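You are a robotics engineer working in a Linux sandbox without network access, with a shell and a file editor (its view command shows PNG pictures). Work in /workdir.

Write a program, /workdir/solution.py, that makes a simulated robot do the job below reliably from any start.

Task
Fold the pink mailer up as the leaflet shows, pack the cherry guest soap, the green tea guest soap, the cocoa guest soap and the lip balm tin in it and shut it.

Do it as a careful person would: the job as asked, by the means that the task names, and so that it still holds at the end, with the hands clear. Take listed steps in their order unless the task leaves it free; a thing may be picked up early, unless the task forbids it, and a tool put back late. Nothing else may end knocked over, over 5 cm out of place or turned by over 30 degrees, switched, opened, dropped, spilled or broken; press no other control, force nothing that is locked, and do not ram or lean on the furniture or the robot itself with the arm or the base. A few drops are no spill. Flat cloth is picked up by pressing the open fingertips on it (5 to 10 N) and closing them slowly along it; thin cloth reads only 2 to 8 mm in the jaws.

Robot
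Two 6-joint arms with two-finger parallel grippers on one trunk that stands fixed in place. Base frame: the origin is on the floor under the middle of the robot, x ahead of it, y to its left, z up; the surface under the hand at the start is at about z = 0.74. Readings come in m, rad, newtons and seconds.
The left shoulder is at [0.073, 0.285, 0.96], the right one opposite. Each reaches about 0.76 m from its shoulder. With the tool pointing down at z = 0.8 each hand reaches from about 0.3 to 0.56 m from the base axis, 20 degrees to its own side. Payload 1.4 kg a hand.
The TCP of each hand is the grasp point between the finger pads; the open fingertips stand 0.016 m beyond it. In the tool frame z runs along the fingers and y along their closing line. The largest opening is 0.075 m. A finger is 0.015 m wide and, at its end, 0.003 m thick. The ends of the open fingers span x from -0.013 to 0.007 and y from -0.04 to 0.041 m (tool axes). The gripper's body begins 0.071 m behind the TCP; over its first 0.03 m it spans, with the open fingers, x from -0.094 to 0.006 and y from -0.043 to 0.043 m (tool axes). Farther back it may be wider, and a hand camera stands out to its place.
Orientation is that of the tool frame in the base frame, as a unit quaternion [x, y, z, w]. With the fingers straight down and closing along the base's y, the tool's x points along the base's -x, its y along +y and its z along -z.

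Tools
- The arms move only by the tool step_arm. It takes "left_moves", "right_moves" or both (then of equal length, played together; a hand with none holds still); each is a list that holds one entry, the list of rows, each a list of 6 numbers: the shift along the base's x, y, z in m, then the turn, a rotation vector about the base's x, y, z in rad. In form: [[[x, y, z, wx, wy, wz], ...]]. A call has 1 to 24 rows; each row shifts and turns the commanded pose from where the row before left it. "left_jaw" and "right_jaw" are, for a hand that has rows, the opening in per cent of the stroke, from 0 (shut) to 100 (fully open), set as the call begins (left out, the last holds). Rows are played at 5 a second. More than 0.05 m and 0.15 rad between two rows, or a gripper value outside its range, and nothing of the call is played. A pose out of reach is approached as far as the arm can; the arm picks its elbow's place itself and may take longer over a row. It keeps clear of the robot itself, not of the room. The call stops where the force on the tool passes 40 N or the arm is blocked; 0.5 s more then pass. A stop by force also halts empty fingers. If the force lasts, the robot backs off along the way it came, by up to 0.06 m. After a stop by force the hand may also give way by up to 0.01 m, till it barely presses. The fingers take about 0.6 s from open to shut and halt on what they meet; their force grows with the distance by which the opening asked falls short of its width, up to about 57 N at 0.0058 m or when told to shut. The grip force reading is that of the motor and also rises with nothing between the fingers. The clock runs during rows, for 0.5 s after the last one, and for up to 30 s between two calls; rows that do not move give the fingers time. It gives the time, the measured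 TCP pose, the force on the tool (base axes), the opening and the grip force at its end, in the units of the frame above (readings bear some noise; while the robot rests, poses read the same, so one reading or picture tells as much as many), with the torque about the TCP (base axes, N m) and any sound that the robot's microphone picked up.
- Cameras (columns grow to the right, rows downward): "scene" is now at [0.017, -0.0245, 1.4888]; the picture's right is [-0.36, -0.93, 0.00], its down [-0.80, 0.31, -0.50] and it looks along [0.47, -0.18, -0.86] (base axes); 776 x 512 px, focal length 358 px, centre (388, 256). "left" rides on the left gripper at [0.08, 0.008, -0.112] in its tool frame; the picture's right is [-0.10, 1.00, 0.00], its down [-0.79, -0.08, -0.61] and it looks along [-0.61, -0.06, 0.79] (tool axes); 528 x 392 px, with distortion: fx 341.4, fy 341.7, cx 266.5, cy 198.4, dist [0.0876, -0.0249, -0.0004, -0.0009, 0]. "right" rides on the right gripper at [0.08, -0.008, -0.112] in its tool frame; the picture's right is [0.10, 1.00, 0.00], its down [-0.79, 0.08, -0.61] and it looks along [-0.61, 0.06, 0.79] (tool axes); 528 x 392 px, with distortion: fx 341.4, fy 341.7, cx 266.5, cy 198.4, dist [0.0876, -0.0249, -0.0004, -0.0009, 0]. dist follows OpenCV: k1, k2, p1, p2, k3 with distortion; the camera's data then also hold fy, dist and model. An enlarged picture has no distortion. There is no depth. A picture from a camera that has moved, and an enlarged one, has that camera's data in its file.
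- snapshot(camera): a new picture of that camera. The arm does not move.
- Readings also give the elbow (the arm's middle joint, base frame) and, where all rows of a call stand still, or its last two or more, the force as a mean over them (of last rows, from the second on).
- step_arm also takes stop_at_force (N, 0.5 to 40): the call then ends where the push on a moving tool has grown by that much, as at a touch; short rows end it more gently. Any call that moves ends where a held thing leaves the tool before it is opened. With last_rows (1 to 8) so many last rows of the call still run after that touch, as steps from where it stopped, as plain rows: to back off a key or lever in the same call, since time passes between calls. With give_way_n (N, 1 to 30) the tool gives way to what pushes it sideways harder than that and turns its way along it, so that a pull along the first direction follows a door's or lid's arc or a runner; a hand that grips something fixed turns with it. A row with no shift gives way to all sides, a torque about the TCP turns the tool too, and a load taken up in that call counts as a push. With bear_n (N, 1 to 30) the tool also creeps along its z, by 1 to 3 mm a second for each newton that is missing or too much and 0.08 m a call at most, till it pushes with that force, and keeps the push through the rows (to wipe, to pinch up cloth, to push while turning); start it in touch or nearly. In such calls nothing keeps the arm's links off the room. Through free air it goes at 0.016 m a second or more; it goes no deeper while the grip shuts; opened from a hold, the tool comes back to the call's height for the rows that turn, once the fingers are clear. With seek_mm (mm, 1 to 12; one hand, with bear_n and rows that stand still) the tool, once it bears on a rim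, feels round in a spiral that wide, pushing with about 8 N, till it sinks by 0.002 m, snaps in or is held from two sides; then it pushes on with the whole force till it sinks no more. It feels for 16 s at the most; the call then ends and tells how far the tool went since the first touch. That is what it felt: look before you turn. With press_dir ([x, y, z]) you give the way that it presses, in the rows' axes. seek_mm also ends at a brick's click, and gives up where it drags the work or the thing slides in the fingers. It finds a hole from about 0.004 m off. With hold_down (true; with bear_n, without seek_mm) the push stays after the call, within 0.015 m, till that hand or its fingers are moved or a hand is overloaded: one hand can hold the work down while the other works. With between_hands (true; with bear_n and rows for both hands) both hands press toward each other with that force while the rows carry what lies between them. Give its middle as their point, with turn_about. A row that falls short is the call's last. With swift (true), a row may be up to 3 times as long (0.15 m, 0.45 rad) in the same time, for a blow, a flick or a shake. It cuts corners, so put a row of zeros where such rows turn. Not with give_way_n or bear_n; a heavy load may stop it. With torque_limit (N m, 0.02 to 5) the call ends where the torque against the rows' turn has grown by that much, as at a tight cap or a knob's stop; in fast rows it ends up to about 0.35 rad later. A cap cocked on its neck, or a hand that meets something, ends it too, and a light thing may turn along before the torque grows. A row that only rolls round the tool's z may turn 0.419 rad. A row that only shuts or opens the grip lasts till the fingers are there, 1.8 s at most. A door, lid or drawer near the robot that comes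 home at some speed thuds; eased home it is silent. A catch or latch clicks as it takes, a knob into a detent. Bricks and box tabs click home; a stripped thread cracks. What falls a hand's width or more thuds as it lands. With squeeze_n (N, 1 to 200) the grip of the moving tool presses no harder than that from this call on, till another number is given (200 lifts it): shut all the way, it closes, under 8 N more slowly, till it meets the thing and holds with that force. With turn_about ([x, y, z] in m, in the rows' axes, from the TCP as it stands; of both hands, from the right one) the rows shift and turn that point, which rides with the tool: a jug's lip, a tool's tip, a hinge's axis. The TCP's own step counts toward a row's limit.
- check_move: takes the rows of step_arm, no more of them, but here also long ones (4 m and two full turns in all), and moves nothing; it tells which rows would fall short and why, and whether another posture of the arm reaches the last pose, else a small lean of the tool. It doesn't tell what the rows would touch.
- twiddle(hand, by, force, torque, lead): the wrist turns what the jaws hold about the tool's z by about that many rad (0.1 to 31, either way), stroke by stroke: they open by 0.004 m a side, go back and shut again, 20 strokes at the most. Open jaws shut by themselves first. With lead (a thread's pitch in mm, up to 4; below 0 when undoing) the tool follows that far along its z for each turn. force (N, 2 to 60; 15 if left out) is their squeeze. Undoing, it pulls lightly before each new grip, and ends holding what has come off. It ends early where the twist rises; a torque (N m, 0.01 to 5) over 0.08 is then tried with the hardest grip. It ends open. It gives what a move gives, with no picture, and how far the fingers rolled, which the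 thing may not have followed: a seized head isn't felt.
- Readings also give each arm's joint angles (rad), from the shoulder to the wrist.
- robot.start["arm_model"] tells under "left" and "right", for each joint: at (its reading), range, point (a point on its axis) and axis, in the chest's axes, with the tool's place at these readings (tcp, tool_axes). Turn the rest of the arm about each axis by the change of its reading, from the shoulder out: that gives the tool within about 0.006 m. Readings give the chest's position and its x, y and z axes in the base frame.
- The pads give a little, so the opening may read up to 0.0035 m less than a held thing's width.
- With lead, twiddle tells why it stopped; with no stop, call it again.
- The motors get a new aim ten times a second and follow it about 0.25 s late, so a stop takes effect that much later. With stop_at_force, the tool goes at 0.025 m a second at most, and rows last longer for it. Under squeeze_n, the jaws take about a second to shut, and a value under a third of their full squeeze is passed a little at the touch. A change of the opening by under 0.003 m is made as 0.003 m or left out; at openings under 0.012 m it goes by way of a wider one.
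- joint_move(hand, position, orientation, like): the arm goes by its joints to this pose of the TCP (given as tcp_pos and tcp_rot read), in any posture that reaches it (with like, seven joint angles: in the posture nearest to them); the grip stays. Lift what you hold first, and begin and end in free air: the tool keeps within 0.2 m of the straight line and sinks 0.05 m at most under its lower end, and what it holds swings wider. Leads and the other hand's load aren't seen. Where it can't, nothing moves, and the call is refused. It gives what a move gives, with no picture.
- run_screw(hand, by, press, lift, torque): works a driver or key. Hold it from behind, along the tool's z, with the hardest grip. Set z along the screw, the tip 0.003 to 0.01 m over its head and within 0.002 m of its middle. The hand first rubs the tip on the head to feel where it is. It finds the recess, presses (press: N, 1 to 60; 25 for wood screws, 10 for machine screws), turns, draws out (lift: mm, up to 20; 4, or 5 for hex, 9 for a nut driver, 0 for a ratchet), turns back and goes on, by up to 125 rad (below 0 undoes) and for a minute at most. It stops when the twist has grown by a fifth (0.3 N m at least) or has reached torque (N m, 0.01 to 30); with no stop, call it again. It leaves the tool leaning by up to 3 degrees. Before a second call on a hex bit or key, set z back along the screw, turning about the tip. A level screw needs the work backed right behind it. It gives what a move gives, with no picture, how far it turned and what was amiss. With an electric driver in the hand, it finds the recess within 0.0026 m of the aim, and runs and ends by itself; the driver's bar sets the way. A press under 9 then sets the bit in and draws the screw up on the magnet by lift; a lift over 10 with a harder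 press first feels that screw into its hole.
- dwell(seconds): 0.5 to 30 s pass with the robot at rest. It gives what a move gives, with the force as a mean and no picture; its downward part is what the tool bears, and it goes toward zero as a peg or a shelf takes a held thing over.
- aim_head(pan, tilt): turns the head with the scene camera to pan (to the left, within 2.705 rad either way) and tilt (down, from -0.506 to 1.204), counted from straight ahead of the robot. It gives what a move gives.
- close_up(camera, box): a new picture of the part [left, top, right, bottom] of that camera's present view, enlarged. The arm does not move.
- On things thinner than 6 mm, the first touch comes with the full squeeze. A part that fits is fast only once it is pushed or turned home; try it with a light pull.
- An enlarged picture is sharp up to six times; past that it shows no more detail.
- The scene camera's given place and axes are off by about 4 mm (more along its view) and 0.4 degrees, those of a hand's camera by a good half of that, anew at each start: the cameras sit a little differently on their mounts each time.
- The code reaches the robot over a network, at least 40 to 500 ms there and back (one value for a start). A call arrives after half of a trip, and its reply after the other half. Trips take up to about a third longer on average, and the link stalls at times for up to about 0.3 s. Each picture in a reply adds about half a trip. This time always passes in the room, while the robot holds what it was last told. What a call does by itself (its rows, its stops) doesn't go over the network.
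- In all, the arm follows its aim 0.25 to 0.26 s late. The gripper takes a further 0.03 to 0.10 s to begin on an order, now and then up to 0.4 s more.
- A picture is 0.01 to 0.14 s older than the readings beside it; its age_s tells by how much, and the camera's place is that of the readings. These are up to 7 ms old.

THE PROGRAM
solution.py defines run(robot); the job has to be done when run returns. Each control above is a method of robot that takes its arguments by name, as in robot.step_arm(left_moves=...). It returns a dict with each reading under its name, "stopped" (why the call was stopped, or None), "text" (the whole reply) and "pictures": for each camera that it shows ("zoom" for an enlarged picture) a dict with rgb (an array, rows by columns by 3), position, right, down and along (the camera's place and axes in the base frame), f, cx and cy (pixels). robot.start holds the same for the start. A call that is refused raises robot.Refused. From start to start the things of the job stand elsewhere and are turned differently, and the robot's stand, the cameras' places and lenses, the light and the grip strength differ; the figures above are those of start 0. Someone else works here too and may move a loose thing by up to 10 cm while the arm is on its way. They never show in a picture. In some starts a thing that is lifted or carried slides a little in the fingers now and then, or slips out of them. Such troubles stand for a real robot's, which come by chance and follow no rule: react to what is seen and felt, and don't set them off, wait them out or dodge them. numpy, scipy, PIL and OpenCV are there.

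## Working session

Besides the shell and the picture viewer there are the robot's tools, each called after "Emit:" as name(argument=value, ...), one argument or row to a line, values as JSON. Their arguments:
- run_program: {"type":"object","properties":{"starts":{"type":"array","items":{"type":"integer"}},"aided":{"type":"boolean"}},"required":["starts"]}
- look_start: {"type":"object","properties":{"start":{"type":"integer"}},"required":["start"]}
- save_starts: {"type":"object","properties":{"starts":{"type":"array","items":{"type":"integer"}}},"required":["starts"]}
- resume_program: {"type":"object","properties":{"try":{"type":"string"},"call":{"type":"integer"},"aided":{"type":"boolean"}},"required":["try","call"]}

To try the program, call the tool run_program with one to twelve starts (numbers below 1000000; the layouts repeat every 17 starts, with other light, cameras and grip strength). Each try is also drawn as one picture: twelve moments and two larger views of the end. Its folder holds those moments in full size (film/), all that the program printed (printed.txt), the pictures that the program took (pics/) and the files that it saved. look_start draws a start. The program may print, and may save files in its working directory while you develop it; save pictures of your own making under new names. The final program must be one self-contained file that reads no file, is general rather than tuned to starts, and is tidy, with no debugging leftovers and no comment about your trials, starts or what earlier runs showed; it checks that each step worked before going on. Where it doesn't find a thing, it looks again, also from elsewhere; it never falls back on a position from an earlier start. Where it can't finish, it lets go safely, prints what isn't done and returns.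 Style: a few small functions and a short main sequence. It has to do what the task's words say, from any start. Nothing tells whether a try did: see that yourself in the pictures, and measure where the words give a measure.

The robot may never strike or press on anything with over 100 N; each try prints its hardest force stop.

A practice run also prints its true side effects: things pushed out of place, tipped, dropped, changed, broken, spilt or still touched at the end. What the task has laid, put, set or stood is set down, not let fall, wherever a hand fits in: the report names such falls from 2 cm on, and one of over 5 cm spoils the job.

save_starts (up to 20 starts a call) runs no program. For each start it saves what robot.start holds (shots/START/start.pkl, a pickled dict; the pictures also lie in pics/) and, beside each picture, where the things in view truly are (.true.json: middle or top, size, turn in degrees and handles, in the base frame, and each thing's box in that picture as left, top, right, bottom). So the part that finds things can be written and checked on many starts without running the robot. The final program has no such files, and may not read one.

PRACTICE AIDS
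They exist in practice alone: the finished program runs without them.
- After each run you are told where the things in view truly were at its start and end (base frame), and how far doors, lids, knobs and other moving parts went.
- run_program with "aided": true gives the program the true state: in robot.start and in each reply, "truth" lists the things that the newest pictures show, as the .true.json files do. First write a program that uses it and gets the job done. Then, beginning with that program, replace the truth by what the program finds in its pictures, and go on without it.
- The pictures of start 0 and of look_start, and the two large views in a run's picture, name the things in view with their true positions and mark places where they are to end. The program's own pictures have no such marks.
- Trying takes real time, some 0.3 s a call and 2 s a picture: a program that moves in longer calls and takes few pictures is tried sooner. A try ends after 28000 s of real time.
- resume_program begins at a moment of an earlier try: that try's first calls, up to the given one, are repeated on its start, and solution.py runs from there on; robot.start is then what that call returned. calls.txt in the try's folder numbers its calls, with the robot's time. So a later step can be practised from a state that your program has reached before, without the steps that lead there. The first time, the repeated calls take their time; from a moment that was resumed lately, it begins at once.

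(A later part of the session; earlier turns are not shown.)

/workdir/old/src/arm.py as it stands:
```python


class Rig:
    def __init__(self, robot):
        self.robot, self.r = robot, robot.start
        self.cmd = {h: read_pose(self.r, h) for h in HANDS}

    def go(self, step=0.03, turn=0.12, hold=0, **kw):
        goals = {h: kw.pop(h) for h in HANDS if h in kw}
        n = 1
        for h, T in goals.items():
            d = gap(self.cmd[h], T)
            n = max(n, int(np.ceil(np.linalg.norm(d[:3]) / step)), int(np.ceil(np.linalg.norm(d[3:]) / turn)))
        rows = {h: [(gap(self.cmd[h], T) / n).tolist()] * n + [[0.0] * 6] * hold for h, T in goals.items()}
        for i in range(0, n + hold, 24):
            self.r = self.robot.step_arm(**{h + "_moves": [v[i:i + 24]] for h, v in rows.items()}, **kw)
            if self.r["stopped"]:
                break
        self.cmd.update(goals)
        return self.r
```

```bash
cd /workdir && cat src/a_math.py src/b_arm.py src/c_card.py src/e_rig.py
```

```text
import numpy as np
import cv2
from scipy.spatial.transform import Rotation

X, Y, Z = np.eye(3)
SIDE = {"left": 1, "right": -1}
OTHER = {"left": "right", "right": "left"}
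TABLE = 740.0


def spin(v):
    return cv2.Rodrigues(np.asarray(v, float))[0]


def rot(axis, degrees):
    return spin(np.asarray(axis, float) / np.linalg.norm(axis) * np.radians(degrees))


def turns(axis, angle):
    """Rotation matrices about a coordinate axis, for an array of angles in rad."""
    R = np.zeros(np.shape(angle) + (3, 3))
    i, j = (axis + 1) % 3, (axis + 2) % 3
    R[..., axis, axis] = 1
    R[..., i, i] = R[..., j, j] = np.cos(angle)
    R[..., j, i] = np.sin(angle)
    R[..., i, j] = -R[..., j, i]
    return R


def pose(p, R=np.eye(3)):
    T = np.zeros(np.broadcast_shapes(np.shape(p)[:-1], np.shape(R)[:-2]) + (4, 4))
    T[..., :3, :3], T[..., :3, 3], T[..., 3, 3] = R, p, 1
    return T


def inv(T):
    return pose(-T[:3, :3].T @ T[:3, 3], T[:3, :3].T)


def apply(T, p):
    return np.asarray(p, float) @ T[:3, :3].T + T[:3, 3]


def about(point, R):
    """The turn R about a point."""
    return pose(point - R @ np.asarray(point, float), R)


def gap(A, B):
    """The shift and the rotation vector that lead from one pose to another."""
    return np.r_[B[:3, 3] - A[:3, 3], Rotation.from_matrix(B[:3, :3] @ A[:3, :3].T).as_rotvec()]


def norm(v):
    return np.linalg.norm(v, axis=-1)


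# The arms. The working point of a hand is the middle between its fingertips.
DOWN = np.diag([-1.0, 1.0, -1.0])
UPPER, FORE, CRANK, WRIST = 263.93, 245.0, 60.06, 74.73
TIP, TCP = np.array([44.0, 0.0, 181.56]), pose([0, 0, -16.0])
LOW = np.array([-2.583, -1.536, 0.5, -1.536, -1.536, -2.059])
HIGH = np.array([3.019, 2.059, 3.054, 1.536, 1.536, 2.059])
STIFFNESS = np.array([80, 80, 80, 10, 10, 10]) * 1000.0
FRICTION = np.radians([0.3, 0.8, 0.5, 0.5, 0.4, 0.3])
SHELF = np.array([[-1000, -440, 795], [162, 440, 860]])

# Spheres that cover an arm: link (6 hand, 3 wrist, 2 forearm), x, y, z, radius, and whether it rides on a finger.
# Those with a y have a twin on the other side.
BALLS = [(6, 0, 1, -5, 5, 1), (6, -1, 2, -15, 7, 1), (6, -4, 2, -26, 9, 1), (6, -17, 2, -26, 6, 1), (6, -3, 3, -42, 9, 1),
         (6, -16, 3, -42, 9, 1), (6, -30, 3, -40, 7, 1), (6, -4, 6, -60, 11, 1), (6, -24, 6, -60, 11, 1),
         (6, -46, 6, -58, 10, 1), (6, -6, 10, -80, 13, 1), (6, -35, 10, -78, 13, 1), (6, -62, 10, -76, 13, 1),
         (6, -85, 12, -79, 13, 1), (6, -10, 30, -100, 15, 0), (6, -44, 30, -100, 15, 0), (6, -82, 30, -101, 15, 0),
         (6, -10, 0, -100, 15, 0), (6, -84, 0, -111, 20, 0), (6, -44, 0, -134, 31, 0), (6, -45, 0, -177, 33, 0),
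         (6, 84, 0, -137, 20, 0), (6, 45, 0, -140, 10, 0), (6, 10, 0, -140, 10, 0),
         (3, -73, 0, 78, 30, 0), (3, -71, 0, 51, 30, 0), (3, -5, 0, 4, 49, 0),
         (2, -60, 0, 195, 38, 0), (2, -60, 0, 135, 37, 0), (2, -60, 0, 75, 40, 0)]
BALLS = np.array(BALLS + [(k, x, -y, z, r, -f) for k, x, y, z, r, f in BALLS if y], float)
RADII = BALLS[:, 4]
AT_TIP = (BALLS[:, 0] == 6) & (BALLS[:, 3] > -30)


def shoulder(hand):
    return np.array([60.0, 300.0 * SIDE[hand], 960.0])


def chain(hand, q):
    """The frames of the six joints and of the fingertips, for an array of joint angles."""
    s = SIDE[hand]
    steps = ((shoulder(hand), 2, -s), (20 * X, 1, 1), (UPPER * Z, 1, 1), ([-CRANK, 0, FORE], 1, 1),
             (WRIST * Z, 0, -s), (0 * Z, 2, -s))
    frames = [np.eye(4)]
    for k, (link, axis, sign) in enumerate(steps):
        frames.append(frames[-1] @ pose(link, turns(axis, sign * q[..., k])))
    return frames[1:] + [frames[-1] @ pose(TIP)]


def joints(hand, T):
    """The joint angles for an array of fingertip poses; out of reach, the elbow's angle falls under its range."""
    s, R = SIDE[hand], T[..., :3, :3]
    w = T[..., :3, 3] - R @ TIP - shoulder(hand)
    yaw = np.arctan2(w[..., 1], w[..., 0])
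    R = turns(2, -yaw) @ R
    pitch = np.arctan2(R[..., 0, 2], R[..., 2, 2]) % (2 * np.pi)
    R = turns(1, -pitch) @ R
    r, z = norm(w[..., :2]) - 20 - WRIST * np.sin(pitch), w[..., 2] - WRIST * np.cos(pitch)
    fore = np.hypot(FORE, CRANK)
    c = (r * r + z * z - UPPER ** 2 - fore ** 2) / (2 * UPPER * fore)
    bend = np.arccos(np.clip(c, -1, 1))
    q2 = np.arctan2(r, z) - np.arctan2(fore * np.sin(bend), UPPER + fore * np.cos(bend))
    q3 = bend + np.arctan2(CRANK, FORE) - np.maximum(c - 1, 0) * 10
    return np.stack([-s * yaw, q2, q3, pitch - q2 - q3, -s * np.arctan2(-R[..., 1, 2], R[..., 2, 2]),
                     -s * np.arctan2(-R[..., 0, 1], R[..., 0, 0])], -1)


def jacobian(hand, q, point=(0, 0, 0)):
    """How a point of the hand shifts (three columns) and the hand turns (three more) with each joint."""
    frames, s = chain(hand, q), SIDE[hand]
    axes = np.array([F[:3, :3] @ a for F, a in zip(frames, (-s * Z, Y, Y, Y, -s * X, -s * Z))])
    return np.c_[np.cross(axes, apply(frames[6], point) - np.array(frames)[:6, :3, 3]), axes]


def spheres(hand, q, opening):
    frames, local = chain(hand, q), BALLS[:, 1:4] + np.outer(BALLS[:, 5], Y) * opening / 2
    centres = np.zeros(q.shape[:-1] + (len(BALLS), 3), np.float32)
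    for k in (2, 3, 6):
        on = BALLS[:, 0] == k
        centres[..., on, :] = local[on] @ np.swapaxes(frames[k][..., :3, :3], -1, -2) + frames[k][..., None, :3, 3]
    return centres


def shelf_gap(centres):
    to_shelf = norm(np.maximum(0, np.maximum(SHELF[0] - centres, centres - SHELF[1])))
    return (np.minimum(to_shelf, norm(abs(centres) - shoulder("left")) - 62) - RADII).min(-1)


def arm_gap(a, b):
    d = (a * a).sum(-1)[..., :, None] + (b * b).sum(-1)[..., None, :] - 2 * a @ np.swapaxes(b, -1, -2)
    return (np.sqrt(np.maximum(d, 0)) - RADII[:, None] - RADII).min((-1, -2))


class Arm:
    """One arm: its joints as read and as commanded, and the errors between what is read and what is true."""

    def __init__(self, hand, reply):
        self.hand, self.errors = hand, np.zeros(17)
        self.read(reply)
        self.aim = self.q

    def read(self, reply):
        R = Rotation.from_quat(reply[self.hand + "_tcp_rot"]).as_matrix()
        self.tcp = pose(np.array(reply[self.hand + "_tcp_pos"]) * 1000, R)
        self.q = joints(self.hand, self.tcp @ inv(TCP))
        self.opening = max(reply[self.hand + "_width"] * 1000, 0)

    def stand(self, errors=None):
        e = self.errors if errors is None else errors
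        return pose(e[12:15]) @ about(shoulder(self.hand), spin([e[15], e[16], 0]))

    def tip(self, q=None, errors=None):
        e = self.errors if errors is None else errors
        return self.stand(e) @ chain(self.hand, (self.q if q is None else q) + e[:6])[6]

    def solve(self, T):
        return joints(self.hand, inv(self.stand()) @ T) - self.errors[:6]

    def balls(self, q, opening):
        return apply(self.stand(), spheres(self.hand, q + self.errors[:6], opening))

    def leaning(self, q, force, point=(0, 0, 0), torque=(0, 0, 0)):
        """The command that makes the soft joints rest at q while the hand pushes with this force."""
        return q + jacobian(self.hand, q, point) @ np.r_[force, torque] / STIFFNESS

    def push(self):
        """The force with which the fingertips push, from how far the joints trail their command."""
        J = jacobian(self.hand, self.q)[:, :3]
        return np.linalg.lstsq(J / (STIFFNESS * FRICTION)[:, None], (self.aim - self.q) / FRICTION, rcond=None)[0]


# The mailer as a flat drawing: x toward the lid, y to the left, from the middle of its floor.
# A panel is given by its parent, a point on its crease, the axis about which it folds up, and its outline.
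CARD = 3.0
EAR = [(67.3, 100), (67.3, 156.8), (70.5, 160), (109.8, 160), (122.7, 137), (125.5, 100)]
PANELS = {
    "base": (None, None, None, [(-64, -103.2), (-64, 103.2), (64, 103.2), (64, -103.2)]),
    "front": ("base", (-64, 0), Y, [(-64, -101.3), (-127, -101.3), (-127, -10.3), (-121.5, -9), (-118, -5.5), (-116.5, 0),
                                    (-118, 5.5), (-121.5, 9), (-127, 10.3), (-127, 101.3), (-64, 101.3)]),
    "back": ("base", (64, 0), -Y, [(64, -101.3), (64, 101.3), (127.3, 101.3), (127.3, -101.3)]),
    "lid": ("back", (127.3, 0), -Y, [(127.3, -93.7), (127.3, 93.7), (252, 93.7), (252, -93.7)]),
    "tuck": ("lid", (251, 0), -Y, [(251, -88.3), (251, 88.3), (288, 88.3), (296, 86.7), (303, 82), (307.8, 75), (309.5, 67),
                                   (309.5, -67), (307.8, -75), (303, -82), (296, -86.7), (288, -88.3)]),
}
for _h, _s in SIDE.items():
    for _name, _parent, _v, _shape in (
            ("front ear", "front", 99.8, [(-u, v) for u, v in EAR]),
            ("back ear", "back", 99.8, EAR),
            ("outer", "base", 103.2, [(-64.2, 103.2), (-65.3, 110), (-65.3, 167.6), (65.3, 167.6), (65.3, 110), (64.2, 103.2)]),
            ("top", _h + " outer", 166.4, [(-61.3, 166.4), (-61.2, 173.1), (61.2, 173.1), (61.3, 166.4)]),
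            ("inner", _h + " top", 173.1, [(-61.2, 173.1), (-58.2, 234.5), (58.2, 234.5), (61.2, 173.1)]),
            ("wing", "lid", 91.4, [(129.8, 91.4), (131, 102), (135.5, 111), (143, 120), (153, 129), (166, 138), (182, 147),
                                   (226.2, 147), (246, 91.4)])):
        PANELS[f"{_h} {_name}"] = (_parent, (0, _s * _v), _s * X, [(u, _s * v) for u, v in _shape])
SLOTS = [[(a * 20.5, b * 95), (a * 20.5, b * 99.5), (a * 47, b * 99.5), (a * 47, b * 95)] for a in (1, -1) for b in (1, -1)]


def frames(M, angles):
    """Where each panel's part of the flat drawing lies, with the floor at M and the creases at these angles."""
    out = {}
    for name, (parent, at, axis, _) in PANELS.items():
        out[name] = out[parent] @ about([*at, CARD / 2], rot(axis, angles.get(name, 0.0))) if parent else M
    return out


def prism(outline, low, high):
    """The bounding planes (rows of normal and offset) of a convex prism: always eight sides, then its two faces."""
    hull = cv2.approxPolyDP(cv2.convexHull(np.float32(outline), clockwise=False), 2.0, True)[:, 0].astype(float)
    d = np.roll(hull, -1, 0) - hull
    n = np.c_[d[:, 1], -d[:, 0]] / norm(d)[:, None]
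    sides = np.c_[n, np.zeros(len(n)), -(n @ np.array(outline).T).max(1)]
    return np.r_[sides[np.arange(8) % len(sides)], [[0, 0, -1, low], [0, 0, 1, -high]]]


PRISMS = {name: prism(panel[3], 0, CARD) for name, panel in PANELS.items()}


def solid_gap(centres, radii, planes):
    """The least distance between the spheres and the prisms."""
    planes = np.float32(planes).transpose(1, 0, 2)
    d = planes[..., :3] @ np.float32(centres).reshape(-1, 3).T + planes[..., 3:]
    d = np.hypot(np.maximum(d[:8].max(0), 0), np.maximum(d[8:].max(0), 0)).min(0)
    return (d.reshape(centres.shape[:-1]) - radii).min(-1)


class Trouble(Exception):
    pass


def tool(yaw, lean=0, toward=0):
    """Fingers down, turned by yaw, then leaned to point toward that azimuth (degrees)."""
    return rot(rot(Z, toward) @ -Y, lean) @ rot(Z, yaw) @ DOWN


ANY_WAY = np.array([tool(yaw, lean, toward) for lean in range(0, 91, 10) for toward in range(0, 360 if lean else 1, 20)
                    for yaw in range(0, 360, 15)])
MARGINS = np.array([6, 10, 8, 6, 12])


class Rig:
    """The robot with what is known of its surroundings, and the ways to move among them."""

    def __init__(self, robot):
        self.robot, self.reply = robot, robot.start
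        self.arms = {hand: Arm(hand, robot.start) for hand in SIDE}
        self.M, self.angles, self.clutter = None, {}, {}
        self.random = np.random.default_rng(0)

    def solids(self, angles={}, skip=()):
        parts = frames(angles.get("floor", self.M), {**self.angles, **angles}) if self.M is not None else {}
        return [PRISMS[name] @ inv(T) for name, T in parts.items() if name not in skip] + \
               [planes for name, planes in self.clutter.items() if name not in skip]

    def room(self, hand, q, opening, angles={}, skip=(), other=True, touching=True):
        """For joint angles: the slack to the joints' ends (degrees) and the gaps to shelf, table, things and other arm."""
        arm, mate = self.arms[hand], self.arms[OTHER[hand]]
        read, true = spheres(hand, q, opening), arm.balls(q, opening)
        use = ~AT_TIP if touching else RADII > 0
        gaps = [np.degrees(np.minimum(q - LOW, HIGH - q).min(-1)), np.minimum(shelf_gap(read), shelf_gap(true) + 5),
                (true[..., 2] - RADII)[..., use].min(-1) - TABLE, np.full(q.shape[:-1], 99.0), np.full(q.shape[:-1], 99.0)]
        if solids := self.solids(angles, skip):
            gaps[3] = solid_gap(true[..., use, :], RADII[use], solids)
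        if other:
            gaps[4] = np.minimum(arm_gap(read, spheres(mate.hand, mate.aim, mate.opening)),
                                 arm_gap(true, mate.balls(mate.q, mate.opening)) + 5)
        return np.stack(gaps, -1)

    def play(self, paths, step=30.0, turn=0.12, rest=0, **options):
        """Leads each given hand through its list of joint angles; returns whether all went as told."""
        rows = {}
        for hand, path in paths.items():
            arm, poses = self.arms[hand], []
            for a, b in zip([arm.aim] + list(path), path):
                fine = chain(hand, np.linspace(a, b, 9))[6] @ TCP
                d = np.array([gap(A, B) for A, B in zip(fine, fine[1:])])
                count = int(8 * max(norm(d[:, :3]).max() / step, norm(d[:, 3:]).max() / turn)) + 1
                poses += list(chain(hand, np.linspace(a, b, count + 1)[1:])[6] @ TCP)
            poses = [chain(hand, arm.aim)[6] @ TCP] + poses
            rows[hand] = [(gap(A, B) * [0.001, 0.001, 0.001, 1, 1, 1]).tolist() for A, B in zip(poses, poses[1:])]
            arm.aim = path[-1]
        count = max(map(len, rows.values())) + rest
        for i in range(0, count, 24):
            moves = {hand + "_moves": [(r + [[0.0] * 6] * count)[i:min(i + 24, count)]] for hand, r in rows.items()}
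            self.reply = self.robot.step_arm(**moves, **options)
            for arm in self.arms.values():
                arm.read(self.reply)
            if self.reply["stopped"] or any("out of reach" in key for key in self.reply):
                for arm in self.arms.values():
                    arm.aim = arm.q
                return False
        return True

    def go(self, hand, *path, jaw=None, **options):
        if jaw is not None:
            options[hand + "_jaw"] = float(np.clip(jaw / 0.75, 0, 100))
        return self.play({hand: path or [self.arms[hand].aim]}, **options)

    def route(self, hand, goal, opening, skip=()):
        """A clear way through joint space, by growing a tree from either end and then cutting corners."""
        start = self.arms[hand].aim
        ends = self.room(hand, np.array([start, goal]), opening, skip=skip, touching=False)
        weights = np.array([4, 4, 3, 2, 2, 1])

        def clear(a, b):
            q = np.linspace(a, b, int(norm((b - a) * weights) / 0.1) + 2)
            need = MARGINS * [1, 1.5, 3, 3, 2]
            for end, at in zip(ends, (start, goal)):
                need = np.minimum(need, end - 1 + 12 * norm((q - at) * weights)[:, None])
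            return (self.room(hand, q, opening, skip=skip, touching=False) >= need).all()

        trees, way = [[[start]], [[goal]]], [start, goal] if clear(start, goal) else None
        for k in range(600):
            if way:
                break
            mine, theirs = trees[k % 2], trees[1 - k % 2]
            to = np.clip(start + self.random.random() * (goal - start) + self.random.normal(0, 0.2 + k / 600, 6), LOW, HIGH)
            branch = min(mine, key=lambda b: norm((b[-1] - to) * weights))
            to = branch[-1] + (to - branch[-1]) * min(1, self.random.uniform(0.3, 1.5) / norm((to - branch[-1]) * weights))
            if clear(branch[-1], to):
                mine.append(branch + [to])
                near = min(theirs, key=lambda b: norm((b[-1] - to) * weights))
                if clear(to, near[-1]):
                    way = (mine[-1] + near[::-1])[::1 - 2 * (k % 2)]
        if not way:
            return None
        short = [0]
        while short[-1] < len(way) - 1:
            i = short[-1]
            short.append(next(j for j in range(len(way) - 1, i, -1) if j == i + 1 or clear(way[i], way[j])))
        return [way[i] for i in short[1:]]

    def travel(self, hand, goal, jaw=None, skip=()):
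        opening = self.arms[hand].opening
        way = self.route(hand, goal, opening if jaw is None else max(jaw, opening), skip)
        if way is None or not self.go(hand, *way, jaw=jaw):
            raise Trouble(f"the {hand} hand finds no clear way")
```

```bash
cd /workdir && cat dev.py | head -330
```

```text
import glob,pickle,os,copy,time
for _f in sorted(glob.glob('/workdir/src/*.py')): exec(compile(open(_f).read(),_f,'exec'))
np.set_printoptions(precision=1,suppress=True,linewidth=200)
NM={'F':'front','B':'back','LID':'lid','T':'tuck','lo':'left outer','lt':'left top','li':'left inner','ro':'right outer','rt':'right top','ri':'right inner','lfe':'left front ear','rfe':'right front ear','lbe':'left back ear','rbe':'right back ear','lw':'left wing','rw':'right wing'}
SN={v:k for k,v in NM.items()}
def tname(n):
    n=n[12:].replace(' wall','').replace('lid wing','wing'); return 'tuck' if 'tuck' in n else n
def sn(a): return np.sin(np.radians(a))
def cs(a): return np.cos(np.radians(a))
def long(a): return {NM.get(k,k):v for k,v in a.items()}
class Spy:
    def __init__(s,robot,n): s.robot,s.n,s.start,s.Refused=robot,n,robot.start,robot.Refused
    def __getattr__(s,k):
        def f(**kw):
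            s.n+=1
            return getattr(s.robot,k)(**kw)
        return f
class Dev(Rig):
    def __init__(s,robot,start,resume=None):
        Rig.__init__(s,Spy(robot,resume[1] if resume else 0)); s.log=open('log.txt','w'); s.states={}; s.last=None
        cal=pickle.load(open(f'/workdir/cal_{start}.pkl','rb'))
        for h in SIDE: e=cal[h][:17].copy(); e[12:15]*=1e3; s.arms[h].errors=e
        if resume:
            st=pickle.load(open(f'/workdir/runs/{resume[0]}/states.pkl','rb')); s.states={k:v for k,v in st.items() if k<=resume[1]}
            arms,s.M,s.cam,s.angles,s.clutter=copy.deepcopy(s.states[max(s.states)])
            for h in SIDE: s.arms[h].__dict__.update(arms[h])
        else: s.cam={k:v for k,v in robot.start['pictures']['scene'].items() if k!='rgb'}
        s.truth(robot.start)
    def truth(s,r):
        s.seen={}
        for t in r.get('truth') or []:
            if t['name']=='pink mailer':
                s.mt=(t['centre'],t['yaw'],t['tilt'])
                if not getattr(s,'frozen',0) and t['tilt']<3: s.M=pose([*np.array(t['centre'][:2])*1e3,740],rot(Z,t['yaw']+90))
            elif 'now' in t: s.seen[tname(t['name'])]=t['now']
            elif 'board' in t['name']: s.clutter[t['name']]=prism([(-40,-100),(40,-100),(40,100),(-40,100)],0,26)@inv(pose([*np.array(t['centre'][:2])*1e3,740],rot(Z,t['yaw'])))
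        s.changed={k:v for k,v in s.seen.items() if abs(v-s.angles.get(k,0))>.4}
        s.angles.update(s.changed)
    def at(s,h): return (inv(s.M)@s.arms[h].tip())[:3,3]
    def note(s,tag='',hands=()):
        o=f"{s.robot.n} {tag} "+' '.join(f"{h[0]}{s.at(h)} P{s.arms[h].push()@s.M[:3,:3]}"+(f" w{s.arms[h].opening:.1f}/{s.reply[h+'_finger_force']:.0f}" if s.arms[h].opening>1 else '') for h in hands)
        o+=' '+' '.join(f'{SN.get(k,k)}={v:g}' for k,v in s.changed.items())
        if s.last!=getattr(s,'mt',None): o+=f' M{s.mt}'; s.last=s.mt
        if hands:
            if s.reply['stopped']: o+=f" STOP {s.reply['stopped'][:260]}"
            for k,v in s.reply.items():
                if 'sound' in k or 'micro' in k or 'reach' in k or 'heard' in k: o+=f' [{k}: {v}]'
        print(o,file=s.log,flush=True)
        s.states[s.robot.n]=copy.deepcopy(({h:vars(a) for h,a in s.arms.items()},s.M,s.cam,s.angles,s.clutter)); pickle.dump(s.states,open('states.pkl','wb'))
    def play(s,paths,tag='',**kw):
        ok=Rig.play(s,paths,**kw); s.truth(s.reply); s.note(tag,list(paths))
        if any('out of reach' in k for k in s.reply): raise Exception('reach')
        return ok
    def q(s,h,p,R): return s.arms[h].solve(s.M@pose(p,R))
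    def mv(s,h,p,R,tag='',F=(0,0,0),**kw):
        return s.go(h,s.arms[h].leaning(s.q(h,p,R),s.M[:3,:3]@F),tag=tag,**kw)
    def fly(s,h,p,R,jaw=None): s.travel(h,s.q(h,p,R),jaw)
    def press(s,h,F,tag='press',q=None,**kw):
        a=s.arms[h]; s.go(h,a.leaning(a.q if q is None else q,s.M[:3,:3]@F),tag=tag,**kw)
    def servo(s,h,p,R,tag='',n=1,cap=12,**kw):
        a=s.arms[h]
        for i in range(n):
            s.go(h,s.q(h,p,R)+(a.aim-a.q)*(1 if i else .9),tag=tag,**kw)
            if norm(a.push())>cap: return False
            if norm(s.at(h)-p)<1.5: break
        return True
    def hold(s,h,p,R,N=20,jaw=0,up=30):
        s.fly(h,(*p,up),R,jaw); s.mv(h,(*p,6),R); s.mv(h,(*p,0),R,F=[0,0,-5]); s.press(h,[0,0,-N])
    def look(s,p=(0,0,30),half=130):
        c=s.cam; q=(apply(s.M,p)-np.array(c['position'])*1e3)@np.array([c['right'],c['down'],c['along']]).T; x,y=q[:2]/q[2]*c['f']+[c['cx'],c['cy']]; k=half/q[2]*c['f']
        s.truth(s.robot.close_up(camera='scene',box=[int(max(x-1.5*k,0)),int(max(y-k,0)),int(min(x+1.5*k,776)),int(min(y+k,512))])); s.note('look')
    def snap(s,c='scene'): s.truth(s.robot.snapshot(camera=c)); s.note('snap')
    def pt(s,name,p,**kw): return apply(frames(np.eye(4),{**s.angles,**long(kw)})[NM.get(name,name)],p)
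    def pick(s,h,keys,pref=None,opening=0,other=True,skip=(),cands=None):
        "keys: (tip, angles[, turn])"
        R=ANY_WAY if cands is None else np.array(cands)
        sc=np.zeros(len(R)) if pref is None else pref(R)
        idx=np.nonzero(sc>-50)[0]; m=np.full((len(idx),5),999.)
        for k in keys:
            P=k[0](R[idx]) if callable(k[0]) else k[0]
            m=np.minimum(m,s.room(h,s.q(h,P,(k[2] if len(k)>2 else np.eye(3))@R[idx]),opening,long(k[1]),[NM.get(k,k) for k in skip],other))
        v=np.minimum(m/[12,25,15,12,30],1).min(1)*10+sc[idx]+np.minimum(m/[30,50,30,30,60],1).sum(1)*.3
        i=v.argmax(); B=R[idx[i]]
        print('   pick',h,f'lean {np.degrees(np.arccos(-B[2,2])):.0f} toward {np.degrees(np.arctan2(B[1,2],B[0,2])):.0f} x-az {np.degrees(np.arctan2(B[1,0],B[0,0])):.0f}',m[i],file=s.log,flush=True)
        return B
    def pinch(s,h,A,d,R0,tilt,w=63,N=22,S=12,look=False,slide=8):
        "A: tip place of inner finger (2d), d: unit direction toward the edge"
        d=np.array([*d,0.]); ax=np.cross(d,Z); A=np.array([*A,3.]); arm=s.arms[h]
        def at(a,w,dz=0): Rt=rot(ax,a); return A+Rt@d*w/2+[0,0,dz],Rt@R0
        s.fly(h,*at(-2.5,w,30),jaw=75); s.servo(h,*at(-2.5,w,10),n=3)
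        s.mv(h,*at(-2.5,w,0),F=[0,0,-6]); s.mv(h,*at(-2.5,w,0),F=[0,0,-N])
        s.go(h,jaw=w-slide,rest=3,squeeze_n=200); s.go(h,jaw=0,rest=4,squeeze_n=S)
        w2=arm.opening; A=A+d*(w-w2-2); side=np.sign(R0[:,1]@d)
        for a in np.linspace(0,tilt,4)[1:]:
            s.go(h,arm.leaning(s.q(h,*at(a,w2+2)),[0,0,-N],[0,-side*w2/2,0],s.M[:3,:3]@ax*150),tag=f'tilt{a:.0f}',turn=.1)
        if look: s.look(at(0,w)[0],90)
        s.mv(h,*at(tilt,w2,3),'open',jaw=75,rest=2); 
        p,R=at(tilt,w2,10); s.mv(h,p-R[:,2]*25,R,'off')
TWO=[rot(Z,y)@rot(Y,l)@DOWN for y in range(0,360,15) for l in range(-50,51,10)]

def drag(s,h,P,R,goal,N=8):
    s.hold(h,P,R,N=N,jaw=75); a=s.arms[h]; T=a.tip(); D=goal@inv(s.M); d=gap(s.M,goal); way=[]
    for f in np.linspace(0,1,5)[1:]:
        Mi=pose(s.M[:3,3]+f*d[:3],spin(f*d[3:])@s.M[:3,:3]); way.append(a.leaning(a.solve(Mi@inv(s.M)@T),np.r_[d[:2]/norm(d[:2])*N*.45*(f<1),-N]))
    s.go(h,*way,tag='drag',step=15)
def arc(s,h,hold,R,panel,P,angs,Rad,T,N,ff=.5,tag='',off=np.zeros(3),**kw):
    a=s.arms[h]; b=s.arms[OTHER[h]]; name=NM.get(panel,panel); par,at,ax,_=PANELS[name]; A=[];B=[]
    for an,r,t in zip(angs,np.broadcast_to(Rad,len(angs)),np.broadcast_to(T,len(angs))):
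        p=s.pt(panel,P,**{panel:an}); c=s.pt(par,[*at,1.5]); w=frames(np.eye(4),s.angles)[par][:3,:3]@ax
        rad=p-c; rad-=w*(rad@w); rad/=norm(rad); F=s.M[:3,:3]@(-r*rad+t*np.cross(w,rad))
        A.append(a.leaning(s.q(h,p+off,R),F,R.T@-off)); B.append(b.leaning(hold,[*(-ff*F[:2]),-N]))
    return s.play({h:A,OTHER[h]:B},tag=tag or f'arc{angs[-1]}',**kw)
Dev.drag=drag; Dev.arc=arc

def pinch(s,h,E,d,R0,tilt,N,S,Rp,L=63,M=250,steps=(10,20,30,38),inset=8):
    "E: point on the edge (2d), d: outward unit direction"
    d=np.array([*d,0.]); ax=np.cross(d,Z); arm=s.arms[h]; side=np.sign(R0[:,1]@d); W=s.M[:3,:3]; name=None
    A=np.array([*E,3.])-d*(L+inset)
    def at(a,w,dz=0): Rt=rot(ax,a); return A+Rt@d*w/2+[0,0,dz],Rt@R0
    s.fly(h,*at(-2.5,75,25),jaw=75); s.servo(h,*at(-2.5,75,9),n=3)
    s.go(h,arm.leaning(s.q(h,*at(-2.5,75)),[0,0,-6],[0,-side*18,0]))
    w=L+inset
    s.go(h,arm.leaning(s.q(h,*at(-2.5,w)),[0,0,-N],[0,-side*24,0]),arm.leaning(s.q(h,*at(-2.5,w)),[0,0,-N]-W@d*Rp,[0,-side*30,0]),rest=1)
    s.go(h,jaw=0,rest=5,squeeze_n=S,tag=f'N{N} S{S} R{Rp}')
    for a in steps:
        s.go(h,arm.leaning(s.q(h,*at(a,w)),[0,0,-N]-W@d*Rp,[0,-side*w/2,0],W@ax*M*min(1,a/25)),tag=f'tilt{a:.0f}',turn=.06)
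        if arm.opening<40: break
    s.go(h,s.q(h,*at(a,w,3)),jaw=75,rest=1); p,R=at(a,w,10); s.mv(h,p-R[:,2]*20,R,'off')
Dev.pinch=pinch

HOLDS=np.array([tool(y,l,t) for l in range(0,51,10) for t in range(0,360 if l else 1,20) for y in range(0,360,30)])
def lean_many(h,q,F):
    fr=chain(h,q); sg=SIDE[h]
    J=np.stack([np.cross(f[:,:3,:3]@ax,fr[6][:,:3,3]-f[:,:3,3]) for f,ax in zip(fr,(-sg*Z,Y,Y,Y,-sg*X,-sg*Z))],1)
    return J@np.array(F,float)/STIFFNESS
def holder(s,h,spots,keys,N=15,skip=(),opening=0):
    "keys: (q of the other arm, its opening, angles)"
    a=s.arms[h]; b=s.arms[OTHER[h]]; t0=time.time()
    P=np.array([(*p[:2],3.) for p in spots]); cost=np.repeat([p[2] if len(p)>2 else 0 for p in spots],len(HOLDS))
    T=pose(P[:,None],HOLDS[None]).reshape(-1,4,4); q=a.solve(s.M@T)
    dq=lean_many(h,q,[0,0,-N]); lag=abs(dq[:,3:5]).max(1)
    ok=(np.minimum(q-LOW,HIGH-q).min(1)>.12)&(np.minimum(q+dq-LOW,HIGH-q-dq).min(1)>.08)&(lag<.135); T,q,dq,lag,cost=T[ok],q[ok],dq[ok],lag[ok],cost[ok]
    m=np.full((len(q),5),999.); B=a.balls(q,opening); C=spheres(h,q+dq,opening)
    for qo,op,ang in keys:
        m=np.minimum(m,s.room(h,q,opening,long(ang),skip,False)); m[:,4]=np.minimum(m[:,4],np.minimum(arm_gap(B,b.balls(qo,op))+5,arm_gap(C,spheres(b.hand,qo,op))))
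    v=np.minimum(m/[15,25,12,10,35],1).min(1)*10+np.minimum(m/[30,50,30,30,60],1).sum(1)*.3-lag*5-cost
    i=v.argmax(); R=T[i,:3,:3]
    print('   holder',h,T[i,:2,3],f'lean {np.degrees(np.arccos(-R[2,2])):.0f} toward {np.degrees(np.arctan2(R[1,2],R[0,2])):.0f} lag {lag[i]:.2f}',m[i],f'{time.time()-t0:.1f}s',file=s.log,flush=True)
    return T[i,:2,3],R
def hold(s,h,p,R,N=15,jaw=0,up=25):
    a=s.arms[h]; s.fly(h,(*p,up),R,jaw); s.go(h,s.q(h,(*p,9),R)+(a.aim-a.q)*.5)
    s.go(h,a.leaning(s.q(h,(*p,2),R),[0,0,-4]),step=4,turn=.02); s.press(h,[0,0,-N],step=8,turn=.06); return a.q
Dev.holder=holder; Dev.hold=hold

class Walk:
    def __init__(k,g,h,E,d,R0,w=40):
        k.g,k.h,k.E,k.d,k.R0,k.w=g,h,np.array([*E,1.]),np.array([*d,0.]),R0,w; side=np.sign(R0[:,1]@k.d)
        k.S=np.array([6,side*w/2,0]); k.L=np.array([-6,side*w/2,0]); k.ax=np.cross(k.d,Z)
    def ori(k,psi,gam,lam): R0=k.R0; return rot(k.ax,-lam)@rot(np.cross(R0[:,0],Z),-gam)@rot(np.cross(R0[:,0],-k.d),-psi)@R0
    def q(k,p,R,pt): return k.g.q(k.h,p-R@pt,R)
    def step(k,p,R,F,tag,pt,hq=None,N=15,**kw):
        g=k.g; arm=g.arms[k.h]; F=g.M[:3,:3]@np.array(F,float); P={k.h:[arm.leaning(k.q(p,R,pt),F,pt)]}
        if hq is not None: P[OTHER[k.h]]=[g.arms[OTHER[k.h]].leaning(hq,[*(-.4*F[:2]),-N])]
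        g.play(P,tag=tag,**{'step':6,'turn':.08,**kw})
        T=inv(g.M)@arm.tip(); print('      S',apply(T,k.S),'L',apply(T,k.L),file=g.log)
    def run(k,Rad=4,lift=10,lam=32,hq=None,N=15,gam=25):
        g,h,E,d,L=k.g,k.h,k.E,k.d,k.L; arm=g.arms[h]; R=k.ori(7,0,6)
        g.servo(h,E+d*8+[0,0,10]-R@L,R,n=2)
        g.go(h,arm.leaning(k.q(E+d*6-Z,R,L),[0,0,-3],L),step=4,turn=.02)
        k.step(E-Z,R,-d*Rad-2*Z,'butt',L,hq,N,rest=1)
        k.step(E+lift*Z,R,-d*Rad+.5*Z,'lift',L,hq,N)
        k.step(E+lift*Z,k.ori(7,gam,6),-d*Rad+.5*Z,'roll',L,hq,N)
        k.step(E+(lift-3)*Z,k.ori(0,gam,lam),-d*Rad+.5*Z,'lean',L,hq,N)

class Fake:
    Refused=Exception
    def __init__(s,n):
        s.start=pickle.load(open(f'/workdir/shots/{n}/start.pkl','rb'))
        import json; j=json.load(open(f'/workdir/shots/{n}/pics/000_scene.true.json')); s.start['truth']=j if isinstance(j,list) else j.get('things',j)
def offline(n):
    import sys; os.makedirs('/tmp/off',exist_ok=True); os.chdir('/tmp/off')
    g=Dev(Fake(n),14); g.log=sys.stdout
    for a in g.arms.values(): a.errors[:]=0
    return g

def trial(k,hq,N,Rad=5,lift=8,psi=7,gam=25,lam0=6,lam=30,psi2=-3,sg=1,turn=.14,pre=0):
    "sg=1: L leads and S drops; -1: S leads and L drops"
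    g,h,E,d=k.g,k.h,k.E,k.d; arm=g.arms[h]; o=g.arms[OTHER[h]]; A,B=(k.L,k.S)[::sg]; W=g.M[:3,:3]
    ori=lambda p,ga,l:k.ori(sg*p,sg*ga,l)
    lean=lambda p,R,F,pt:arm.leaning(k.q(p,R,pt),W@np.array(F,float),pt)
    R=ori(psi,pre,lam0); log=g.log; g.log=open('detail.txt','a')
    g.go(h,k.q(E+d*10+10*Z,R,A))
    g.go(h,lean(E+d*7-Z,R,[0,0,-3],A),step=4,turn=.02)
    H=o.leaning(hq,[*(.4*Rad*(W@d)[:2]),-N])
    g.play({h:[lean(E-Z,R,-d*Rad-2*Z,A)],o.hand:[H]},step=8,turn=.06); z0=apply(inv(g.M)@arm.tip(),A)
    F=-d*Rad+.5*Z; top=E+lift*Z
    way=[lean(top,R,F+3*Z,A),lean(top,ori(psi,gam,lam0),F+2*Z,A),lean(top,ori(psi2,gam,lam),F*.6+2*Z,A)]
    g.go(h,*way,turn=turn); b1=g.angles.get('back',0); p1=apply(inv(g.M)@arm.tip(),B)
    g.go(h,lean(E+2*Z,ori(psi2,gam,lam),-d*3,B),step=10); b2=g.angles.get('back',0); p2=apply(inv(g.M)@arm.tip(),B)
    g.go(h,k.q(E+d*20+8*Z,ori(psi2,gam,lam),B))
    g.log=log; print(f'R{Rad} lift{lift} psi{psi} gam{gam} lam0={lam0} sg{sg} pre{pre}: butt',z0,'walk',b1,p1,'under',b2,p2,'rest',g.angles.get('back',0),g.angles.get('front',0),g.mt,file=log,flush=True)

def pinch2(s,h,E,d,R0,N,S,L=60,inset=7,M=70,steps=(10,25,40,55),fly=True):
    d=np.array([*d,0.]); ax=np.cross(d,Z); arm=s.arms[h]; side=np.sign(R0[:,1]@d); W=s.M[:3,:3]
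    A=np.array([*E,3.])-d*(L+inset); w=L+inset
    def at(a,w,dz=0): Rt=rot(ax,a); return A+Rt@d*w/2+[0,0,dz],Rt@R0
    if fly: s.fly(h,*at(-2.5,75,25),jaw=75)
    s.servo(h,*at(-2.5,75,9),n=2)
    s.go(h,arm.leaning(s.q(h,*at(-2.5,75,-1)),[0,0,-5]),step=4,turn=.02)
    s.go(h,arm.leaning(s.q(h,*at(-2.5,75)),[0,0,-N],[0,-side*24,0]),step=8,turn=.06)
    s.go(h,arm.leaning(s.q(h,*at(-2.5,w)),[0,0,-N],[0,-side*24,0]),jaw=0,rest=6,squeeze_n=S,tag=f'N{N} S{S}')
    for a in steps:
        r=L*np.array([cs(a),sn(a)])+[inset,0]; t=np.degrees(np.arctan2(r[1],r[0]))
        s.go(h,arm.leaning(s.q(h,*at(t,norm(r))),[0,0,-N],[0,-side*w/2,0],W@ax*M*min(1,a/25)),tag=f'tilt{a:.0f}',turn=.08)
        if arm.opening<40: break
    s.go(h,s.q(h,*at(t,w,3)),jaw=75,rest=1,squeeze_n=200); p,R=at(t,w,10); s.mv(h,p-R[:,2]*30,R,'off')
Dev.pinch2=pinch2

def cam(k,hq,N,Rad=3,psi=8,gam=30,lam0=9,lam=32,psi2=-3,sg=1,turn=.08,Fz=2,pan='back',lift=0):
    g,h,E,d=k.g,k.h,k.E*[1,1,0],k.d; arm=g.arms[h]; o=g.arms[OTHER[h]]; A,B=(k.L,k.S)[::sg]; W=g.M[:3,:3]
    ori=lambda p,ga,l:k.ori(sg*p,sg*ga,l)
    lean=lambda p,R,F,pt:arm.leaning(k.q(p,R,pt),W@np.array(F,float),pt)
    R=ori(psi,0,lam0); log=g.log; g.log=open('detail.txt','a')
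    g.go(h,k.q(E+d*14+8*Z,R,A),jaw=k.w)
    g.go(h,lean(E+d*9-Z,R,[0,0,-3],A),step=5,turn=.03)
    H=o.leaning(hq,[*(.4*Rad*(W@d)[:2]),-N]); F=-d*(Rad+.4*Fz)-Fz*Z
    g.play({h:[lean(E-Z,R,F,A)],o.hand:[H]},step=8,turn=.06); T=inv(g.M)@arm.tip(); z0=apply(T,A); P=apply(T,B)
    st=lambda:f"{g.angles.get(pan,0):.1f}/{g.angles.get('front' if pan=='back' else pan.replace('outer','inner'),0):.1f}"
    up=lift*Z
    way=[lean(P+up,R,F*[1,1,-.5],B)] if lift else []
    way+=[lean(P+up,ori(psi,gam*.7,lam0),F,B),lean(P+up,ori(psi2,gam,lam),F,B)]
    g.go(h,*way,turn=turn); b1=st(); p1=apply(inv(g.M)@arm.tip(),B)
    g.go(h,lean(E-d*6,ori(psi2,gam,lam+8),-d*3.5-Z,B),step=8); b2=st(); p2=apply(inv(g.M)@arm.tip(),B)
    g.go(h,k.q(E+d*15+6*Z,ori(psi2,gam,lam-10),B))
    r=st()
    g.go(h,k.q(E-d*12+25*Z,ori(0,0,15),B)); g.go(h,lean(E-d*12+Z,ori(0,0,15),[0,0,-4],B),step=8); g.go(h,k.q(E+25*Z,ori(0,0,15),B))
    g.log=log; print(f'R{Rad} psi{psi} gam{gam} lam0={lam0} sg{sg} lift{lift} turn{turn}: butt',z0,'cam',b1,p1,'up',b2,p2,'rest',r,'flat',st(),file=log,flush=True)

def enter(k,hq,N,Rad=5.5,psi=8,gam=28,lam0=9,lam=34,sg=1,lam2=40):
    g,h,E,d=k.g,k.h,k.E*[1,1,0],k.d; arm=g.arms[h]; o=g.arms[OTHER[h]]; A,B=(k.L,k.S)[::sg]; W=g.M[:3,:3]
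    ori=lambda p,ga,l:k.ori(sg*p,sg*ga,l)
    lean=lambda p,R,F,pt:arm.leaning(k.q(p,R,pt),W@np.array(F,float),pt)
    R=ori(psi,0,lam0)
    g.travel(h,k.q(E+d*12+25*Z,R,A),jaw=75); g.go(h,k.q(E+d*12+8*Z,R,A)+(arm.aim-arm.q)*.5)
    g.go(h,lean(E+d*9-Z,R,[0,0,-3],A),step=5,turn=.03)
    H=o.leaning(hq,[*(.4*Rad*(W@d)[:2]),-N]); F=-d*(Rad+.8)-2*Z
    g.play({h:[lean(E-Z,R,F,A)],o.hand:[H]},step=8,turn=.06,tag='butt'); P=apply(inv(g.M)@arm.tip(),B)
    g.go(h,lean(P,ori(psi,gam*.7,lam0),F,B),lean(P,ori(-3,gam,lam),F,B),lean(P,ori(0,gam,lam2),F*.8,B),turn=.11,tag='cam')
def swung(p,b,f): return apply(about([64,0,1.5],rot(Y,b))@frames(np.eye(4),{'front':f})['front'],p)
def park(g,h,**kw): g.travel(h,joints(h,pose([330,330*SIDE[h],920],tool(0))),**kw)
def leave(g,h,up=30,**kw):
    a=g.arms[h]; g.go(h,a.q,a.solve(pose(up*Z)@a.tip()),tag='leave',**kw)

def part(g,name,st): st=long(st); return frames(st.get('floor',g.M),{**g.angles,**st})[NM.get(name,name)]
def carry(g,h,name,G,states,F=(0,0,0),T=(0,0,0),pt=(0,0,0)):
    a=g.arms[h]; W=g.M[:3,:3]
    return [a.leaning(a.solve(part(g,name,st)@G),W@np.array(F,float),pt,W@np.array(T,float)) for st in states]
def tipped(M,b,at=-64): return M@about([at,0,0],rot(Y,b))
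def rolled(M,b,at): return M@about([0,at,0],rot(X,b))
def grip(p,ang,flip):
    "hand pose in the flat drawing: pointing along azimuth ang in the card's plane"
    z=rot(Z,ang)@X; y=Z*flip; return pose([*p,1.5],np.c_[np.cross(y,z),y,z])

GOOD=np.array([14,25,12,10,30.])
def worry(m): 
    x=np.maximum(1-m/GOOD,0); return (x*x*8+x*2).sum(-1)+np.maximum(1-m/(2.5*GOOD),0).sum(-1)*.3
FING=np.array([(x,y*s_,z) for z,xs,y in ((0,(-6,6),3),(-10,(-14,6),4),(-20,(-23,6),5.5),(-30,(-31,6),7),(-42,(-41,6),11)) for x in xs for s_ in (1,-1)],float)
def key(g,panel,P,st,also=(),cost=None,back=0,Rs=ANY_WAY,face=-1):
    "the closed fingers under a panel"
    T=part(g,panel,st); W=g.M[:3,:3]; R=W@Rs; Rl=T[:3,:3].T@R; pts=np.array([*P,0])+FING@Rl.transpose(0,2,1)
    ins=np.min([(pts[...,:2]@PRISMS[NM.get(n,n)][:8,:2].T+PRISMS[NM.get(n,n)][:8,3]).max(-1) for n in (panel,*also)],0)<2
    t=np.where(ins,-face*pts[...,2],-99).max(1)+back
    tip=np.c_[np.tile(P,(len(R),1)),face*t+(3 if face>0 else 0)]
    c=np.where(-face*Rl[:,2,2]>-.72,0,np.inf)+t/40+(0 if cost is None else cost(Rs))
    return dict(T=pose(apply(T,tip),R),c=c,st=long(st),n=-face*T[:3,2])
def sweep(g,h,keys,opening=0,other=False,skip=(),K=150,wd=1.5):
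    a=g.arms[h]; best=None; t0=time.time()
    for k in keys:
        q=a.solve(k['T']); ok=(np.minimum(q-LOW,HIGH-q).min(1)>.08)&np.isfinite(k['c']); q=q[ok]; idx=np.nonzero(ok)[0]
        m=g.room(h,q,k.get('w',opening),k['st'],[NM.get(n,n) for n in k.get('skip',skip)],other); c=worry(m)+k['c'][ok]
        if best is not None:
            D=(q*q).sum(1)[:,None]+(pq*pq).sum(1)-2*q@pq.T; D=D*wd+best; frm=D.argmin(1); c=c+D.min(1)
        else: frm=np.zeros(len(q),int)
        top=np.argsort(c)[:K*4]; best,pq=c[top],q[top]; k.update(q=pq,frm=frm[top],m=m[top],idx=idx[top])
    i=0; out=[]
    for k in keys[::-1]:
        R=g.M[:3,:3].T@k['T'][k['idx'][i],:3,:3]; out.append((k['q'][i],f"lean {np.degrees(np.arccos(-R[2,2])):.0f} to {np.degrees(np.arctan2(R[1,2],R[0,2])):.0f} x{np.degrees(np.arctan2(R[1,0],R[0,0])):.0f} {k['m'][i]}")); i=k['frm'][i]
    print(f'   sweep {h} cost {best[0]:.1f} {time.time()-t0:.1f}s',*['\n       '+o[1] for o in out[::-1]],file=g.log,flush=True)
    return [o[0] for o in out[::-1]],best[0]
def back_keys(g,h,B0):
    s=SIDE[h]; wn=h+' wing'; ks=[key(g,'lid',(195,s*175),{'B':B0},(wn,),back=0)]
    ks=[key(g,'lid',(195,s*v),{'B':B,'LID':L},(wn,),back=bk) for B,L,v,bk in ((B0,0,125,8),(B0+12,6,115,0),(50,13,108,0),(72,13,98,0),(92,13,85,0),(108,13,78,0))]
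    return ks

def ear_keys(g,h,end,st={}):
    s=SIDE[h]; n=f'{h} {end} ear'; sg=1 if end=='back' else -1
    return [key(g,n,(sg*(64+hh),s*(99.8+r)),{**st,n:e},back=bk) for e,hh,r,bk in ((0,32,44,9),(0,32,44,0),(35,34,44,0),(70,36,42,0),(105,36,40,0))]
def ear_keys(g,h,end,st={}):
    s=SIDE[h]; n=f'{h} {end} ear'; sg=1 if end=='back' else -1; B0=g.angles['back']; e0=g.angles.get(n,0)
    return [key(g,n,(sg*(64+hh),s*(99.8+r)),{**st,n:e,**({'B':B} if sg>0 else {})},back=bk) for e,hh,r,bk,B in ((e0,28,44,10,B0),(e0,28,44,0,B0),(25,24,44,0,88),(55,24,44,0,92),(85,28,42,0,90),(120,30,40,0,85))]
def side_R(g,h,lam,pitch,yaw=0): return rot(X,-SIDE[h]*lam)@rot(Y,-pitch)@tool(yaw)
def flap(h,a,b1,b2=None): return {h+' outer':a,h+' top':b1,h+' inner':b1 if b2 is None else b2}
def moved(k,d): return dict(k,T=pose(np.array(d,float))@k['T'])
def sideq(g,o,u,v,z,lam=0,w=0,F=(0,0),pitch=22):
    s=SIDE[o]; R=side_R(g,o,lam,pitch*(1-lam/50)); pt=np.array([0,-s*w/2,0]); q=g.q(o,np.array([u,s*v,z])-R@pt,R)
    return g.arms[o].leaning(q,g.M[:3,:3]@[0,s*F[0],F[1]],pt)
def choose_grip(g,h,name,Gs,states,skip=(),w=40,back=50,other=True,cost=0):
    a=g.arms[h]; Gs=np.array(Gs); sk=[NM.get(n,n) for n in (name,*skip)]
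    T0=part(g,name,states[0])@Gs; m=g.room(h,a.solve(T0@pose([0,0,-back])),w,long(states[0]),(),other); m=np.minimum(m,g.room(h,a.solve(T0),w,long(states[0]),sk,other))
    for st in states: m=np.minimum(m,g.room(h,a.solve(part(g,name,st)@Gs),3,long(st),sk,other))
    c=worry(m)+cost; i=c.argmin(); print('   grip',h,name,Gs[i,:2,3],f'ang {np.degrees(np.arctan2(Gs[i,1,2],Gs[i,0,2])):.0f} flip {Gs[i,2,1]:.0f} cost {c[i]:.1f}',m[i],file=g.log,flush=True)
    return Gs[i]
def take(g,h,name,G,st={},w=40,back=50):
    a=g.arms[h]; T=part(g,name,st)@G
    g.travel(h,a.solve(T@pose([0,0,-back])),jaw=w); g.go(h,a.solve(T),step=20); g.go(h,jaw=0,rest=2,squeeze_n=200,tag='grip')
def drop(g,h,w=30,back=55):
    a=g.arms[h]; g.go(h,a.q); g.go(h,jaw=w,rest=1); g.go(h,a.solve(a.tip()@pose([0,0,-back])),tag='let go')

def sync(g):
    g.frozen=0; g.truth(g.reply); g.frozen=1
def held(g,h,name='F'): return inv(part(g,name,{}))@g.arms[h].tip()
def ears(g,o,G):
    h=OTHER[o]; arm=g.arms[o]
    g.go(h,*carry(g,h,'F',G,[{'F':88}],F=[0,0,-9]),tag='press')
    for end in ('front','back'):
        ks=ear_keys(g,o,end); qs,c=sweep(g,o,ks,other=True)
        g.travel(o,arm.solve(arm.tip(qs[0])@pose([0,0,-35])),jaw=0); g.go(o,qs[0])
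        g.go(o,*[arm.leaning(q,k['n']*2) for q,k in zip(qs[2:],ks[2:])],step=20,tag=end)
        g.go(o,arm.solve(pose([0,0,45])@arm.tip()@pose([0,0,-25])),tag='off')
def lift_flap(g,o,G):
```

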